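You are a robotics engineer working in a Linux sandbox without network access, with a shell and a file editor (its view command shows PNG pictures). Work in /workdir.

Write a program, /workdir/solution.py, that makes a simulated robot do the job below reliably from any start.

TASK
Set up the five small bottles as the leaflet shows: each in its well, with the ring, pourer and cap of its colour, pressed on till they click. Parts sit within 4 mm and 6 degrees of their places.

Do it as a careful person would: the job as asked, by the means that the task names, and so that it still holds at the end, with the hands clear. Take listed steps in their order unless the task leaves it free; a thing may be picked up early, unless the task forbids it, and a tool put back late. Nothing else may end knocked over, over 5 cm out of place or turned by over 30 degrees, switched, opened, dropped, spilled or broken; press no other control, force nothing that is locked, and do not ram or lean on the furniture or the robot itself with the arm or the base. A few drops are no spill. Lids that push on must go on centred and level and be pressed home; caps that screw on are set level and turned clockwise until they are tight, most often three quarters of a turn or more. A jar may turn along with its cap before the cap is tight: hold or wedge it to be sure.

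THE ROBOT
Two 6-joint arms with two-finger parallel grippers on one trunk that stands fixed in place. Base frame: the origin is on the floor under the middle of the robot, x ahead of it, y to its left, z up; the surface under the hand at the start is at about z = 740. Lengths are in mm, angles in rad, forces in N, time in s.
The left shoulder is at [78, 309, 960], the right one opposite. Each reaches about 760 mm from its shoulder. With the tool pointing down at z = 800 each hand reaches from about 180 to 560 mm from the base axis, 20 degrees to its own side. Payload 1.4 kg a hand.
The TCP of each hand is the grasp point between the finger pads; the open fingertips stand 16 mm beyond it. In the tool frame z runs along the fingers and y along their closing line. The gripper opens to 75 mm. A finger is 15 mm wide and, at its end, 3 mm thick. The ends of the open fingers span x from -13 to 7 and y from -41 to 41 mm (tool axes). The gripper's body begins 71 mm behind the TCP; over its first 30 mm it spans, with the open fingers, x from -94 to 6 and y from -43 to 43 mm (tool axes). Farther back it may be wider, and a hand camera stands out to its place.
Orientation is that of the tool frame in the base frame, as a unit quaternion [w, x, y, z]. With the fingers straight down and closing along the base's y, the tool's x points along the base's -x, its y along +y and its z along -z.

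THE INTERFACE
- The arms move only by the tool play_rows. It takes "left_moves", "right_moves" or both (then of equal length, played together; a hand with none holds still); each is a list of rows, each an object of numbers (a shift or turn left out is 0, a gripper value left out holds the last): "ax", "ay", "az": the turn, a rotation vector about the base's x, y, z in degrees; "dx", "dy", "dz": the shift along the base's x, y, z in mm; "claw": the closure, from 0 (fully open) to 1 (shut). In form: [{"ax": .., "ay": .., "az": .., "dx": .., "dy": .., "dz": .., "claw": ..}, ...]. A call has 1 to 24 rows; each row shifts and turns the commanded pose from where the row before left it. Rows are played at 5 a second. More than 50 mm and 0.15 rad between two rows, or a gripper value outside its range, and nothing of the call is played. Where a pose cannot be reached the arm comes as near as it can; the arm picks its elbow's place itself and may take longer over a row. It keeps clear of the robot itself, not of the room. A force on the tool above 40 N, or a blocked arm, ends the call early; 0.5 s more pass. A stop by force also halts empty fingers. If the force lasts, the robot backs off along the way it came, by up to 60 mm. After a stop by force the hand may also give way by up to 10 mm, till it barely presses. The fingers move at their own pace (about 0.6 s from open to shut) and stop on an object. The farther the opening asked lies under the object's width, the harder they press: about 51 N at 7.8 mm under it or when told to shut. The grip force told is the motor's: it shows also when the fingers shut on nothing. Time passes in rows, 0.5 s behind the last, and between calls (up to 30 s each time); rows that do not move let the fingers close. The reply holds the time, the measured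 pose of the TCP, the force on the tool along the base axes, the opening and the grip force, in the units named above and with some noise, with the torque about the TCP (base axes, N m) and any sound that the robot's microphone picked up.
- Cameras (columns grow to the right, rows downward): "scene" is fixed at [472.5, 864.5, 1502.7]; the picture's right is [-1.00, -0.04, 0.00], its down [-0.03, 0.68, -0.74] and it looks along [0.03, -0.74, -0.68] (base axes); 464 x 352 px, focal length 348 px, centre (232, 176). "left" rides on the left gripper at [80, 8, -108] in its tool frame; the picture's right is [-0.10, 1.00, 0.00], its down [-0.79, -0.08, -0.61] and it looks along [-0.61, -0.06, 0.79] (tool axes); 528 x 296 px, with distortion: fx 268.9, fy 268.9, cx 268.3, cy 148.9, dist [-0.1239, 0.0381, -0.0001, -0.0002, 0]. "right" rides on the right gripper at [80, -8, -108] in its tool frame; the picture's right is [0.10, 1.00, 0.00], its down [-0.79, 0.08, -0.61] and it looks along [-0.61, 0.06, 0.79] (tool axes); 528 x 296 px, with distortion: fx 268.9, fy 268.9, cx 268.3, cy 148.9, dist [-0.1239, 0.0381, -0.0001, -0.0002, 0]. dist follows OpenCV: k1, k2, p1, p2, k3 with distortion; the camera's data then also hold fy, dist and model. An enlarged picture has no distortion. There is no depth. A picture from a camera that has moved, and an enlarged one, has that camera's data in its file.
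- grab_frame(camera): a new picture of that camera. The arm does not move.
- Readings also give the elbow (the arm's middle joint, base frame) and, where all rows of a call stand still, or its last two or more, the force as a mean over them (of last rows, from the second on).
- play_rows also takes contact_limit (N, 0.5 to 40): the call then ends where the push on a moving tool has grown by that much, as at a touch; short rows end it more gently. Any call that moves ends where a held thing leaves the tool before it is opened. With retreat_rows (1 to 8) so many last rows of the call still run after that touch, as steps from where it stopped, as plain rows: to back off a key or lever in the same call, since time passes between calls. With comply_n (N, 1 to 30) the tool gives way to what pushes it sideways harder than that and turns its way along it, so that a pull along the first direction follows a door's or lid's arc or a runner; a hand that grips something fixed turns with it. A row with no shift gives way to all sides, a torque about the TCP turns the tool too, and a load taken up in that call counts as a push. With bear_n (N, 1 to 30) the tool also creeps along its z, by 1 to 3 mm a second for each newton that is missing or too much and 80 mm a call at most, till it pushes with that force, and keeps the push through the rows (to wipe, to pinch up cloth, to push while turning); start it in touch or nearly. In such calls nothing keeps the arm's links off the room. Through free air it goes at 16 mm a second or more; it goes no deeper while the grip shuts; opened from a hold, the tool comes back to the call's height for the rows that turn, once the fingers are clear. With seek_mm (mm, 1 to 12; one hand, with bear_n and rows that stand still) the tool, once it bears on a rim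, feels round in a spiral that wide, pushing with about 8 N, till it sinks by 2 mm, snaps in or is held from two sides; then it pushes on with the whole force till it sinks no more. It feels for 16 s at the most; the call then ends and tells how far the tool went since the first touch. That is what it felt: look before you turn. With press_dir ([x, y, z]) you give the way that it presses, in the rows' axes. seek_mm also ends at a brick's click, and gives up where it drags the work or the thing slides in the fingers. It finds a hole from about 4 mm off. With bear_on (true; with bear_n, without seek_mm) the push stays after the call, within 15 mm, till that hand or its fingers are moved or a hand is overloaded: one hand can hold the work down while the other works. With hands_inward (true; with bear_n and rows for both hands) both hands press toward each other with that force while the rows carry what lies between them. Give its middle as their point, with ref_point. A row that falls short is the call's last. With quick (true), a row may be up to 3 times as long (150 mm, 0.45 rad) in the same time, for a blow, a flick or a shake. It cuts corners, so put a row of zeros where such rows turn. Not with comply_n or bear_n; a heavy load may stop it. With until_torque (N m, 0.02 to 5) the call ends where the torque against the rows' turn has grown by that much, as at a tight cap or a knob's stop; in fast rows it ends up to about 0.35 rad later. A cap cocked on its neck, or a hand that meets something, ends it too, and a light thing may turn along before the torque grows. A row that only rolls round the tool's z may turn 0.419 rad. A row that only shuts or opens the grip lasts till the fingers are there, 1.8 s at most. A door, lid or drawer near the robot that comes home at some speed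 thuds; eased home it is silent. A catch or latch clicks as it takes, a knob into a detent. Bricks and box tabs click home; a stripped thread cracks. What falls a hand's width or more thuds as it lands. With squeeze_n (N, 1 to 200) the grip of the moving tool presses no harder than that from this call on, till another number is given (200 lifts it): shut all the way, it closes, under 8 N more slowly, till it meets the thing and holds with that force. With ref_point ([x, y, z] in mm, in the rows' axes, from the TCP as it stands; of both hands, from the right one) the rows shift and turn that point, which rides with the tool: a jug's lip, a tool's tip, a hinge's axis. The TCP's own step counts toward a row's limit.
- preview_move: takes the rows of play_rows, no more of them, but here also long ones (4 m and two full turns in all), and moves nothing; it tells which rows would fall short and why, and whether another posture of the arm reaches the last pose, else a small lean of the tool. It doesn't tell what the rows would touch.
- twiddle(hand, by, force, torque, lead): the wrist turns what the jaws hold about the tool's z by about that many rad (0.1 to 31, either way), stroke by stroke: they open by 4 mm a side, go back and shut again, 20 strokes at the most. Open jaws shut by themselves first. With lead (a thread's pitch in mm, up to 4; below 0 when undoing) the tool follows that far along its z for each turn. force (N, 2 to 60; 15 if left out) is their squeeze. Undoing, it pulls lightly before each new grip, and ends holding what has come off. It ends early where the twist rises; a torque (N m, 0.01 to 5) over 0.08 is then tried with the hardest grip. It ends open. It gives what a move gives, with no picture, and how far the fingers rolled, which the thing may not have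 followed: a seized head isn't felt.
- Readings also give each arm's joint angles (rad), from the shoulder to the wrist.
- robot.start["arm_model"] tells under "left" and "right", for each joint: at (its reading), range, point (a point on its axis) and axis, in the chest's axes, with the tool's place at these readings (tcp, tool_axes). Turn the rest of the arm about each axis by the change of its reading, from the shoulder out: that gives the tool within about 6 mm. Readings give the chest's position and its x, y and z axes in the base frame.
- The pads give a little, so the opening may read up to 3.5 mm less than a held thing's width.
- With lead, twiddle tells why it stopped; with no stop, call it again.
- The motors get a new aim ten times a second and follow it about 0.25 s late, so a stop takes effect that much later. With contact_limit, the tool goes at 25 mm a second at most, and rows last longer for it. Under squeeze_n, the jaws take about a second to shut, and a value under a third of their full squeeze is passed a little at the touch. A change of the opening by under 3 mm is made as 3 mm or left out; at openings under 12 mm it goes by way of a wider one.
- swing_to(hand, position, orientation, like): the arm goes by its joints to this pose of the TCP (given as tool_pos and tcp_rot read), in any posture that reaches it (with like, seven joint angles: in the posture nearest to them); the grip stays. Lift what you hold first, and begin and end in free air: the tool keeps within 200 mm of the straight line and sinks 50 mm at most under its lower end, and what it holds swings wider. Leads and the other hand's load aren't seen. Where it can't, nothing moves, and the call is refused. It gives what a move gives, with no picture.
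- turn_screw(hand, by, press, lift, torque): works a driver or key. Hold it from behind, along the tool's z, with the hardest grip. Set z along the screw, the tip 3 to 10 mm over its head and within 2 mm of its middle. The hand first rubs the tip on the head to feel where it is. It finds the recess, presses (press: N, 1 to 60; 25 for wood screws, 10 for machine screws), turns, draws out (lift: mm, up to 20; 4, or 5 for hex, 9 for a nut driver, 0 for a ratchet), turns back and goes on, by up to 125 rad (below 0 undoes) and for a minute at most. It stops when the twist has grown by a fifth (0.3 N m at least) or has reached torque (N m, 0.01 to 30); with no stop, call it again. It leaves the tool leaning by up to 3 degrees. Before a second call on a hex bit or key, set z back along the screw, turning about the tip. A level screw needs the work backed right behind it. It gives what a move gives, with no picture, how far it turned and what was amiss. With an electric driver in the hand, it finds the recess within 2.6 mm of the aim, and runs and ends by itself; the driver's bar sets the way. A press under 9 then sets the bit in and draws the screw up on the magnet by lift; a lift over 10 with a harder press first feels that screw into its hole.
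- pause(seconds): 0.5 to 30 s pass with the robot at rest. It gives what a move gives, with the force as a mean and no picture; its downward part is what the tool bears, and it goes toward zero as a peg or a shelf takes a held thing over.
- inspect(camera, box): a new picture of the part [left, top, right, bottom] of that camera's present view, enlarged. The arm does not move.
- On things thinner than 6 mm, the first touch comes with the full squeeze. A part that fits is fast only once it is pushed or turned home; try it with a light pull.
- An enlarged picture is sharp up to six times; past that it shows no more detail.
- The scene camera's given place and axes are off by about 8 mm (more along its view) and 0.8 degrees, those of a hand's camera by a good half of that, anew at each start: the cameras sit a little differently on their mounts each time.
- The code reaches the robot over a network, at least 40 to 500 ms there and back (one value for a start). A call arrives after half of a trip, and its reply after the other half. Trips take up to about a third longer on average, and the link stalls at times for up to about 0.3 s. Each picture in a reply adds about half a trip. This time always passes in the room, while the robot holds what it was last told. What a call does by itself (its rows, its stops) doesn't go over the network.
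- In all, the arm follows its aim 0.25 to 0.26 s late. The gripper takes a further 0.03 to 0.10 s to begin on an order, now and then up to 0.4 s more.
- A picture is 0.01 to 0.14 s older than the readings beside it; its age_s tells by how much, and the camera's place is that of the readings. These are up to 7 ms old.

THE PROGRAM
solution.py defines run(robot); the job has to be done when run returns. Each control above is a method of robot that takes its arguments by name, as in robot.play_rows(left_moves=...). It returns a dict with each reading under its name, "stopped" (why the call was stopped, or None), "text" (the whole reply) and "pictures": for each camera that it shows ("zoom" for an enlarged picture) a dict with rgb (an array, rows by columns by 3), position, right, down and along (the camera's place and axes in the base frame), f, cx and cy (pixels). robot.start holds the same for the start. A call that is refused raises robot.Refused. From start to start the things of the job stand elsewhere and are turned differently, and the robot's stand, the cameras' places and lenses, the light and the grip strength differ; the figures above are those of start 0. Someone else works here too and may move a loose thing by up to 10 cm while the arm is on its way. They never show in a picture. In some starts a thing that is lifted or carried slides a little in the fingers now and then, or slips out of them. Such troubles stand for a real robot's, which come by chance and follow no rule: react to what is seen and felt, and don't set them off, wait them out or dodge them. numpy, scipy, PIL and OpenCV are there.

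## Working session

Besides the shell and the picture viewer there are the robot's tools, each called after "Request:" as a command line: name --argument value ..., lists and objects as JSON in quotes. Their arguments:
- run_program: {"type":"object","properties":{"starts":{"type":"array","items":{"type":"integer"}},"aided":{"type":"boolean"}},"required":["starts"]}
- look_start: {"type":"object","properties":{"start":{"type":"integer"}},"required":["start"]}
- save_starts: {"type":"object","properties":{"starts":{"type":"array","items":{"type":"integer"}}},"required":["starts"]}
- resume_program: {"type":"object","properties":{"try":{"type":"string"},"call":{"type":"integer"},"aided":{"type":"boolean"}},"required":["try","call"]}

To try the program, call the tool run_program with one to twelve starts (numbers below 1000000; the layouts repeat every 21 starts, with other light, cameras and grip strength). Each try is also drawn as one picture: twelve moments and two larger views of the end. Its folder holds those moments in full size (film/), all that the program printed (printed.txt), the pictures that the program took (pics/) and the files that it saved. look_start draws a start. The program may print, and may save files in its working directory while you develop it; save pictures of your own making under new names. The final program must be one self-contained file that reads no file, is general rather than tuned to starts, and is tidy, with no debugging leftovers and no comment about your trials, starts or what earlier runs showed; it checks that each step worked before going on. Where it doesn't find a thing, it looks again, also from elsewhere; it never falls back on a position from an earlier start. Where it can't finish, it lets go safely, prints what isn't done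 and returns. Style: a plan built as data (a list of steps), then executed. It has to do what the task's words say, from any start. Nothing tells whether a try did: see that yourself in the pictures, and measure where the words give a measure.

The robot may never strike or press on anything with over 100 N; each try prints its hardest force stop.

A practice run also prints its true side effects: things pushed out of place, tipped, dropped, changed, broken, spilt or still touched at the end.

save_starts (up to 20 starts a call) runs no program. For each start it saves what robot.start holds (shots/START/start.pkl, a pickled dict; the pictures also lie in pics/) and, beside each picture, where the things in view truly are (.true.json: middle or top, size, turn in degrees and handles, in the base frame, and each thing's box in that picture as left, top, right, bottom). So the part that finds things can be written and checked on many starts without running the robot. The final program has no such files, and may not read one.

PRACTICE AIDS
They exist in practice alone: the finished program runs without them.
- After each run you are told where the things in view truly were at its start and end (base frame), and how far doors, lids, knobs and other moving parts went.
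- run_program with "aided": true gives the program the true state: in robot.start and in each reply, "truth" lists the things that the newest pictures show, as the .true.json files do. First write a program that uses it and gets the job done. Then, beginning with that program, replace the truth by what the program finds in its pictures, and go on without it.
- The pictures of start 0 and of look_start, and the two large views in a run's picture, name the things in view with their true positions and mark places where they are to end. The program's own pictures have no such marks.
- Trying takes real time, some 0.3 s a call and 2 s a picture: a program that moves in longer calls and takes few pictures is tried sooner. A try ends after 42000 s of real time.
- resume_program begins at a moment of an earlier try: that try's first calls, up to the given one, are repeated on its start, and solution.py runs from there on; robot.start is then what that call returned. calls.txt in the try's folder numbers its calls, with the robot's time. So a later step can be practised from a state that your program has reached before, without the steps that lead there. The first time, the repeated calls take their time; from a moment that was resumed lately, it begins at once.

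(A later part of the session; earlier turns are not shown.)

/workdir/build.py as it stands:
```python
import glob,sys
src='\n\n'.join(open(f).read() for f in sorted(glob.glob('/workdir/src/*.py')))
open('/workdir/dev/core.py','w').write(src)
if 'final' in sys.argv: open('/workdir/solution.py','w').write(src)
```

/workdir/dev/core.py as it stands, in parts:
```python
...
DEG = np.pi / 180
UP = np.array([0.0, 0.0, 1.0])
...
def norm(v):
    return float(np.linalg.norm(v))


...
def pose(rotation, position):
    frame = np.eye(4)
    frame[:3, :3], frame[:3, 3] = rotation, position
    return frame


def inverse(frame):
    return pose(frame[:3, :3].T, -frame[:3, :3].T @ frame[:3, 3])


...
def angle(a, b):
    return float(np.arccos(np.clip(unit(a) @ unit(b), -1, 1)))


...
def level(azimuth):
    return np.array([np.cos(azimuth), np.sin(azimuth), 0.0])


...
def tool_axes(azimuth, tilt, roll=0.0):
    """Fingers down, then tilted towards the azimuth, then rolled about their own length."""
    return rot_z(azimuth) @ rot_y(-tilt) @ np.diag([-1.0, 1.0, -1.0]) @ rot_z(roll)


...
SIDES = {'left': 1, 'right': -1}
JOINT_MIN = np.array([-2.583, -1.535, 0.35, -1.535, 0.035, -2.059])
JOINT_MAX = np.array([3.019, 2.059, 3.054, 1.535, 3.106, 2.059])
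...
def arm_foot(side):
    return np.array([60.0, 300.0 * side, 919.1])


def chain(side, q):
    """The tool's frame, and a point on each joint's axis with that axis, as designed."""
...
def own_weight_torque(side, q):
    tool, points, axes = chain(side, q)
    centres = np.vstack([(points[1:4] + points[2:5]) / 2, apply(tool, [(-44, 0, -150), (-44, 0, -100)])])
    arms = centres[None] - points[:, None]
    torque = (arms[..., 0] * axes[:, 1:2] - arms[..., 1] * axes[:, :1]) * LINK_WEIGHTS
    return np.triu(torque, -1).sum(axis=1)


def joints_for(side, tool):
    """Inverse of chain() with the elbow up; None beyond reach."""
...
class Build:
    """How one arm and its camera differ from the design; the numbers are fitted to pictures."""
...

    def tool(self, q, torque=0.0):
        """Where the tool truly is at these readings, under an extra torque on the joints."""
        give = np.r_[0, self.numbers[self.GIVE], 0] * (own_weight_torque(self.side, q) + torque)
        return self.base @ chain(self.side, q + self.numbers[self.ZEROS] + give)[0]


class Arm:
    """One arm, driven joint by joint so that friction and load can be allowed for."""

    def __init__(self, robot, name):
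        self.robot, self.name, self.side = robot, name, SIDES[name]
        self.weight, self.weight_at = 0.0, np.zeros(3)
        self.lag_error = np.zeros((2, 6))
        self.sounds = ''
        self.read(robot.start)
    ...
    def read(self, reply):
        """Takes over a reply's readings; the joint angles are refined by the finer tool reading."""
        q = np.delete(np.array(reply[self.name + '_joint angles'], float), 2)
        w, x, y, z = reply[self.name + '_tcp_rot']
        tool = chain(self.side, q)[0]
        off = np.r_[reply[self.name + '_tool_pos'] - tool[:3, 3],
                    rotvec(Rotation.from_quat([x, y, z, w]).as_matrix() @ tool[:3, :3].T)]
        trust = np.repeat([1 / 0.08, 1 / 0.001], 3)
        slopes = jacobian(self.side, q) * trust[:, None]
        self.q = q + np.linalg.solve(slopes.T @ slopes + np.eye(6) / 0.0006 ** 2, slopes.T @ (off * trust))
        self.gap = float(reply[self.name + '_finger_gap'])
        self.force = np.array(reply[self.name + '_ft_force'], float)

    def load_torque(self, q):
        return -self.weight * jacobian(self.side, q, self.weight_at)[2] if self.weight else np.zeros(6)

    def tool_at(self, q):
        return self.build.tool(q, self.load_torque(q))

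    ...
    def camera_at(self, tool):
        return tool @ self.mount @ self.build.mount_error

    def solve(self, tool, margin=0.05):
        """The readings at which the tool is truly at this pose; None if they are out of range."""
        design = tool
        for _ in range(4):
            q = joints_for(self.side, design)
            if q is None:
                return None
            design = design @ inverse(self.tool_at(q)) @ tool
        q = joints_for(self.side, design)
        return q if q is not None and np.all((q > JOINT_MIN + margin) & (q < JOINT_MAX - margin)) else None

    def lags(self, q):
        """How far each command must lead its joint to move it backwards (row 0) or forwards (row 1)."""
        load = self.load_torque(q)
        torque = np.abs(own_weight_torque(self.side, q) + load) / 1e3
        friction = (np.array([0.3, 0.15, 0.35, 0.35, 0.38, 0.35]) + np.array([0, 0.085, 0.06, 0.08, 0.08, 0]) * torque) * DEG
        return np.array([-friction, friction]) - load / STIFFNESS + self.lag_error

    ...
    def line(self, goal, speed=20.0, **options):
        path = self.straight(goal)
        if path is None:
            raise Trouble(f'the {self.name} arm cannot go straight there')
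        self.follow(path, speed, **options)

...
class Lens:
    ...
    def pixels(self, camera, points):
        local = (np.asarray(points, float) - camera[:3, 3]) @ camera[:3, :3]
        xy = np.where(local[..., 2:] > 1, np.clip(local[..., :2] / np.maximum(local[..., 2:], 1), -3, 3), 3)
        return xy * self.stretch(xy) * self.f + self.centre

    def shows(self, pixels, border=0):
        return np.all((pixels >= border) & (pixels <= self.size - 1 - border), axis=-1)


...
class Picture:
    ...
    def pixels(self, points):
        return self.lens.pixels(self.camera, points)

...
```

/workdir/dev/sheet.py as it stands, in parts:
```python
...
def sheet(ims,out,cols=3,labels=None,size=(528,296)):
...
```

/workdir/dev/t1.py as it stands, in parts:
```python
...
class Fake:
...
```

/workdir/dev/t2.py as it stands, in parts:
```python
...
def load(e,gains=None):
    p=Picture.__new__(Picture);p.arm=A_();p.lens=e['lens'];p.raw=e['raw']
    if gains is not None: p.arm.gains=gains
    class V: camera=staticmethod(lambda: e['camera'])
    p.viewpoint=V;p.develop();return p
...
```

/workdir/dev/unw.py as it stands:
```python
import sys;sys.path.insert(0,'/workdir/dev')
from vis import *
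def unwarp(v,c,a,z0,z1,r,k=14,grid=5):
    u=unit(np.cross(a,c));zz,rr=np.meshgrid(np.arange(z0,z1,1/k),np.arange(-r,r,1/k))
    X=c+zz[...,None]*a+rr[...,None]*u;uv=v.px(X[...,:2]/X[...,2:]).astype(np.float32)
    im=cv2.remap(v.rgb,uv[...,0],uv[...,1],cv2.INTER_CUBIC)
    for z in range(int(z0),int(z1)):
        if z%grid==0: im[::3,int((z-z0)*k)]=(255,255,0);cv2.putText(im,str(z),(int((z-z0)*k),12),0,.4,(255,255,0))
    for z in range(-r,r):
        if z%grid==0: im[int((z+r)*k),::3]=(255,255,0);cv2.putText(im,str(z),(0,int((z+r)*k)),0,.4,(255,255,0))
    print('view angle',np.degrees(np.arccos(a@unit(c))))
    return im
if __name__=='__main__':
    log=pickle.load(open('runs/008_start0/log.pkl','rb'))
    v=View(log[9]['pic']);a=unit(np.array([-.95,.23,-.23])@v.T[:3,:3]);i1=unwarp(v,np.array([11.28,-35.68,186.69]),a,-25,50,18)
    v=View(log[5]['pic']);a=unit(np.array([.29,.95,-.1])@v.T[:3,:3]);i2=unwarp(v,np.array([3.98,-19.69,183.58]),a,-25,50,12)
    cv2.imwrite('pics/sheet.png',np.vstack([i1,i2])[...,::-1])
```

View /workdir/pics/sheet.png

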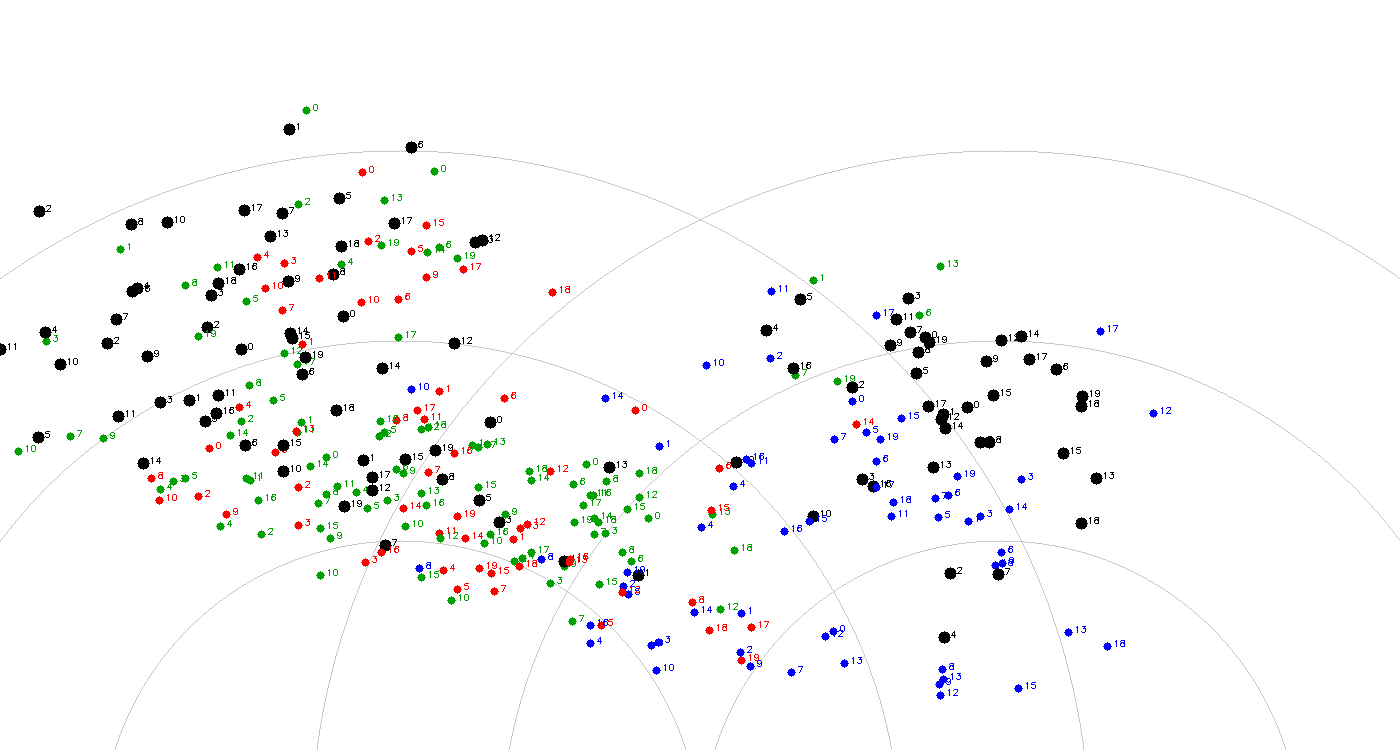

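```bash
cd /workdir && df -h . | tail -1 && cat dev/rk2.py | head -40 && cat runs/029_start0/pics/262_zoom.json | head -c 700; python3 - <<'EOF'
import pickle
for s in range(0,20):
    st=pickle.load(open(f'/workdir/shots/{s}/start.pkl','rb'));print(s,st['left_tool_pos'],st['right_tool_pos'])
EOF
```

```text
/dev/vda        252G  1.9G   80G   3% /
import sys;sys.path.insert(0,'/workdir/dev')
from cal0 import *
from unw import unwarp
log=[e for e in pickle.load(open('runs/007_start0/log.pkl','rb')) if e['tag']=='cal']
V=[(View(e['pic']),true_cam(e)) for e in log]
def model(p):
    x,y,yaw,z,hl,hw,off,pitch,R,dx,zs=p;P=[];N=[]
    for t in np.linspace(-.95,.95,20):
        for s in(1,-1): P.append([t*hl,s*hw,zs]);N.append([0,s,0])
    for t in np.linspace(-.6,.6,5):
        for s in(1,-1): P.append([s*hl,t*hw,zs]);N.append([s,0,0])
    for k in range(-2,3):
        for t in np.linspace(0,2*np.pi,16,endpoint=False): P.append([dx+k*pitch+R*np.cos(t),off+R*np.sin(t),0]);N.append([-np.cos(t),-np.sin(t),0])
    M=Rz(yaw/100);return np.array(P)@M.T+[x,y,z],np.array(N,float)@M.T
d=np.radians(-107);p=np.array([545-15*np.cos(d)+16*np.sin(d),75-15*np.sin(d)-16*np.cos(d),np.radians(-105.3)*100,766,180,13.5,45,72,26.5,0,0.3]);p0=p.copy()
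for it,rng in enumerate([5,4,3,2,2]):
    P,N=model(p);M=[]
    for v,T in V:
        c=(P-T[:3,3])@T[:3,:3];k=np.flatnonzero((c[:,2]>100)&(np.abs(c[:,:2]/c[:,2:]).max(1)<1.2)&(c[:,2]<520))
        if not len(k): continue
        u=v.proj(P[k],T);t=v.proj(P[k]+np.cross(N[k],[0,0,1]),T)-u;n=np.c_[t[:,1],-t[:,0]]/np.linalg.norm(t,axis=1)[:,None];n*=np.sign(((v.proj(P[k]+N[k],T)-u)*n).sum(1))[:,None]
        s=np.arange(-rng,rng+.1,.25);S=(u[:,None]+n[:,None]*s[:,None]).astype(np.float32);g=cv2.remap(v.img.mean(2),S[...,0],S[...,1],cv2.INTER_LINEAR)
        dg=g[:,:-4]-g[:,4:];j=dg.argmax(1);good=(dg.max(1)>np.where(k<50,30,12))&(j>0)&(j<dg.shape[1]-1)&(u[:,0]>8)&(u[:,0]<520)&(u[:,1]>8)&((u[:,1]<115)|((u[:,1]<200)&(np.abs(u[:,0]-275)>150)))
        M.append((v,T,k[good],(u+n*s[j+2,None])[good],n[good]))
    def fun(p):
        P,_=model(p);return np.concatenate([((v.proj(P[k],T)-u)*n).sum(1) for v,T,k,u,n in M if len(k)]+[(p-p0)*.1])
    s=least_squares(fun,p,loss='soft_l1',f_scale=.5);p=s.x;print(p,len(s.fun),np.median(np.abs(s.fun)))
P=np.array([[p[9]+k*p[7],p[6],0] for k in range(-2,3)])@Rz(p[2]/100).T+[p[0],p[1],p[3]];print(P)
ims=[];cand=[]
for X in ([478,210,740],[584,357,740],[551,459,740],[493,-267,740],[563,-225,740]):
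    for i,(v,T) in enumerate(V):
        c=(np.array([X,np.add(X,[0,0,154])])-T[:3,3])@T[:3,:3]
        if (c[:,2]<80).any() or np.abs(c[:,:2]/c[:,2:]).max()>1.2: continue
        u=v.proj(np.array([X,np.add(X,[0,0,154])]),T)
        if ((u[:,0]>15)&(u[:,0]<513)&(u[:,1]>10)&((u[:,1]<125)|((u[:,1]<280)&(np.abs(u[:,0]-275)>170)))).all(): cand.append((-np.linalg.norm(u[0]-u[1])+(T[2,3]-900)*.3,i,X))
for _,i,X in sorted(cand)[:3]:
    v,T=V[i];ims.append(unwarp(v,(X-T[:3,3])@T[:3,:3],T[2,:3],-10,170,30,k=7,grid=10))
cv2.imwrite('pics/sheet.png',np.vstack(ims)[...,::-1])
{"position": [424.6, 108.7, 856.7], "right": [0.5439, 0.8345, 0.0885], "down": [-0.2822, 0.0825, 0.9558], "along": [0.7904, -0.5448, 0.2803], "f": 1053.7, "cx": 252.9, "cy": 413.6, "age_s": 0.127}0 [280.1, 439.3, 1016.1] [327.0, -221.6, 962.8]
1 [249.2, 478.1, 961.6] [322.2, -94.6, 963.5]
2 [232.1, 500.8, 961.7] [316.5, -100.9, 964.3]
3 [292.7, 414.8, 988.2] [277.6, -185.9, 1014.6]
4 [282.3, 173.4, 1021.8] [252.8, -99.8, 1007.2]
5 [275.9, 447.6, 961.6] [346.4, -190.5, 964.0]
6 [295.1, 406.0, 960.9] [330.6, -216.1, 963.1]
7 [254.5, 96.7, 1019.2] [299.0, -148.2, 963.3]
8 [296.0, 408.8, 960.7] [289.2, -269.5, 963.2]
9 [300.2, 147.0, 997.0] [307.1, -127.4, 963.7]
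10 [238.0, 488.2, 962.5] [269.3, -70.0, 1017.5]
11 [311.1, 241.7, 999.9] [273.4, -12.5, 986.1]
12 [275.8, 12.8, 964.3] [273.1, -285.1, 962.4]
13 [286.4, 431.0, 1000.9] [320.4, -231.0, 987.6]
14 [284.4, 425.2, 961.2] [336.8, -205.5, 963.6]
15 [288.4, 423.0, 963.1] [281.6, -173.4, 1022.1]
16 [314.1, 238.7, 996.5] [271.9, -40.0, 964.1]
17 [316.3, 105.7, 963.9] [363.1, -245.8, 963.5]
18 [309.2, 369.9, 960.8] [296.9, -292.2, 962.8]
19 [271.0, 51.0, 987.5] [291.6, -265.2, 998.5]
```

```bash
cd /workdir && python3 - <<'EOF'
s=open('src/b_arm.py').read()
old=s[s.index('    def tool(self, q, torque=0.0):'):s.index('class Arm:')]
new='''    def bend(self, q, torque):
        """How far the links stand from the readings, under their weight and an extra torque."""
        return self.numbers[self.ZEROS] + np.r_[0, self.numbers[self.GIVE], 0] * (own_weight_torque(self.side, q) + torque)

    def tool(self, q, torque=0.0):
        """Where the tool truly is at these readings."""
        return self.base @ chain(self.side, q + self.bend(q, torque))[0]


'''
s=s.replace(old,new)
old=s[s.index('    def solve(self, tool, margin=0.05):'):s.index('    def lags(self, q):')]
new='''    def solve(self, tool, margin=0.05, rounds=2):
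        """The readings at which the tool is truly at this pose; None if they are out of range."""
        links = joints_for(self.side, inverse(self.build.base) @ tool)
        if links is None:
            return None
        q = links - self.build.numbers[Build.ZEROS]
        for _ in range(rounds):
            q = links - self.build.bend(q, self.load_torque(q))
        return q if np.all((q > JOINT_MIN + margin) & (q < JOINT_MAX - margin)) else None

'''
s=s.replace(old,new)
s=s.replace('''        self.force = np.array(reply[self.name + '_ft_force'], float)
''','''        self.force = np.array(reply[self.name + '_ft_force'], float)
        self.sounds += ''.join(line for line in reply.get('text', '').splitlines() if line.startswith('heard'))
''')
open('src/b_arm.py','w').write(s)
EOF
python3 build.py
cat > dev/rec.py <<'EOF'
import pickle,cv2,numpy as np
class Rec:
    """records every call with its reply"""
    def __init__(s,robot): s.r=robot;s.start=robot.start;s.Refused=robot.Refused;s.log=[]
    def __getattr__(s,name):
        def call(**k):
            r=getattr(s.r,name)(**k);e=dict(r)
            e['pictures']={c:dict(p,rgb=cv2.imencode('.png',np.asarray(p['rgb']))[1]) for c,p in (r.get('pictures') or {}).items()}
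            s.log.append((name,k,e));return r
        return call
    def save(s): pickle.dump((s.start,s.log),open('rec.pkl','wb'))
def unpack(e): return dict(e,pictures={c:dict(p,rgb=cv2.imdecode(p['rgb'],1)) for c,p in e['pictures'].items()})
EOF
cat > dev/sv.py <<'EOF'
import sys;sys.path.insert(0,'/workdir/dev')
from core import *
np.set_printoptions(precision=2,suppress=True,linewidth=200)
SURVEY=((-35,270,975,-3,0,-15),(-33,450,990,24,-12,20),(-5,470,1000,33,22,-35),(0,340,965,10,-60,75),(25,480,990,27,-15,35),(52,440,975,16,15,-25),(58,290,965,-4,0,15),(12,200,960,-14,30,-55))
def view_pose(arm, azimuth, reach, height, tilt, yaw, roll):
    s=-arm.side
    return pose(tool_axes(s*(azimuth+yaw)*DEG,tilt*DEG,s*roll*DEG),arm_foot(arm.side)*(1,1,0)+reach*level(s*azimuth*DEG)+height*UP)
PARK=(-55,230,1020,18,0,0)
if __name__=='__main__':
    import pickle
    from t1 import Fake
    L=Arm(Fake(pickle.load(open('shots/0/start.pkl','rb'))),'left')
    for v in SURVEY+(PARK,):
        T=view_pose(L,*v);print(v,joints_for(1,T)/DEG,L.solve(T) is not None)
EOF
python3 dev/sv.py
```

```text
(-35, 270, 975, -3, 0, -15) [-32.97  11.59  93.5   77.9   89.89 -12.97] True
(-33, 450, 990, 24, -12, 20) [-34.17  26.47  70.41  59.5   94.38  29.92] True
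(-5, 470, 1000, 33, 22, -35) [ -4.89  21.01  79.1   48.81  78.29 -53.62] True
(0, 340, 965, 10, -60, 75) [ -1.16   3.51 104.58  66.69  98.55 133.45] False
(25, 480, 990, 27, -15, 35) [23.25 29.12 67.77 56.73 95.97 46.85] True
(52, 440, 975, 16, 15, -25) [ 54.14  31.55  64.89  67.94  86.48 -37.37] True
(58, 290, 965, -4, 0, 15) [56.1  17.03 89.15 77.81 90.13 13.11] True
(12, 200, 960, -14, 30, -55) [ 26.95  -1.27 113.41  81.4   93.6  -69.62] True
(-55, 230, 1020, 18, 0, 0) [-55.   -15.4  108.28  69.12  90.     0.  ] True
```

```bash
cd /workdir && cat > dev/sv.py <<'EOF'
import sys;sys.path.insert(0,'/workdir/dev')
from core import *
np.set_printoptions(precision=2,suppress=True,linewidth=200)
SURVEY=np.array([(-36,8,98,77,90,-10),(-34,26,70,60,96,25),(-8,21,79,52,76,-35),(-4,12,92,70,112,75),(20,29,68,57,98,30),(48,31,65,68,80,-25),(62,15,91,78,92,13),(22,-3,112,82,70,-60)])*DEG
PARK=np.array([-55,-15,108,69,90,0])*DEG
if __name__=='__main__':
    import pickle
    from t1 import Fake
    x,y=np.meshgrid(np.arange(900,100,-2.),np.arange(800,-800,-2.),indexing='ij');G=np.stack([x,y,0*x+745],2);ims=[]
    for h in SIDES:
        L=Arm(Fake(pickle.load(open('shots/0/start.pkl','rb'))),h);n=0*x
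        for q in SURVEY:
            T=L.tool_at(q);print(T[:3,3],angle(T[:3,2],-UP)/DEG);C=L.camera_at(T);p=L.lens.pixels(C,G)
            n+=L.lens.shows(p,15)&((p[...,1]<110)|(np.abs(p[...,0]-270)>85+(p[...,1]-110)*.75))&(np.linalg.norm(G-C[:3,3],axis=2)<650)
        im=cv2.applyColorMap((np.minimum(n,5)*50).astype(np.uint8),cv2.COLORMAP_JET)
        for s in (1,-1):
            for r in (150,500,700): cv2.circle(im,(int((800-300*s)/2),420),r//2,(255,255,255),1)
        ims.append(im)
    cv2.imwrite('pics/sheet.png',np.vstack(ims))
EOF
python3 dev/sv.py
```

```text
[260.3  454.97 972.59] 3.2772635401652104
[431.   548.73 990.92] 23.998433678373612
[504.78 346.94 989.2 ] 30.372227380539705
[398.75 346.06 971.17] 22.477166280905973
[501.44 140.57 982.45] 26.389713010325472
[342.37 -29.01 974.07] 18.20541938138776
[188.29  49.91 966.51] 4.748779992850929
[228.29 209.84 965.13] 22.613879466946834
[ 260.3  -454.97  972.59] 3.2772635401652104
[ 431.   -548.73  990.92] 23.998433678373612
[ 504.78 -346.94  989.2 ] 30.372227380539705
[ 398.75 -346.06  971.17] 22.477166280905973
[ 501.44 -140.57  982.45] 26.389713010325472
[342.37  29.01 974.07] 18.20541938138776
[188.29 -49.91 966.51] 4.748779992850929
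[ 228.29 -209.84  965.13] 22.613879466946834
```

View /workdir/pics/sheet.png

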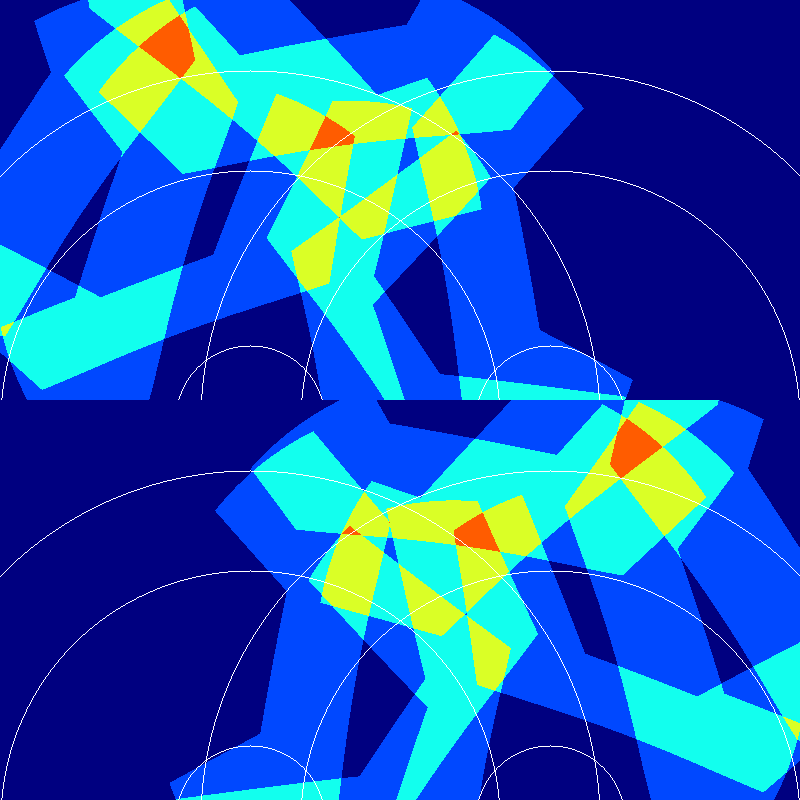

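```bash
cd /workdir && ls && wc -l src/*.py dev/*.py && cat build.py
```

```text
build.py
dev
pics
runs
shots
solution.py
src
start0
   103 src/a_geometry.py
   251 src/b_arm.py
   390 src/c_vision.py
    21 dev/ba.py
    46 dev/ba2.py
    25 dev/cal0.py
    18 dev/col.py
   748 dev/core.py
    43 dev/exp.py
    68 dev/exp2.py
    14 dev/fr.py
    18 dev/j1.py
    16 dev/j2.py
    10 dev/j3.py
    17 dev/j4.py
    17 dev/k0.py
    91 dev/kin.py
    15 dev/ov.py
    40 dev/pnp.py
    30 dev/prof.py
    12 dev/rec.py
    19 dev/rk.py
    38 dev/rk2.py
    19 dev/sheet.py
    19 dev/sv.py
    29 dev/t1.py
    19 dev/t2.py
    26 dev/t3.py
    17 dev/unw.py
    84 dev/vis.py
  2263 total
import glob,sys
src='\n\n'.join(open(f).read() for f in sorted(glob.glob('/workdir/src/*.py')))
open('/workdir/dev/core.py','w').write(src)
if 'final' in sys.argv: open('/workdir/solution.py','w').write(src)
```

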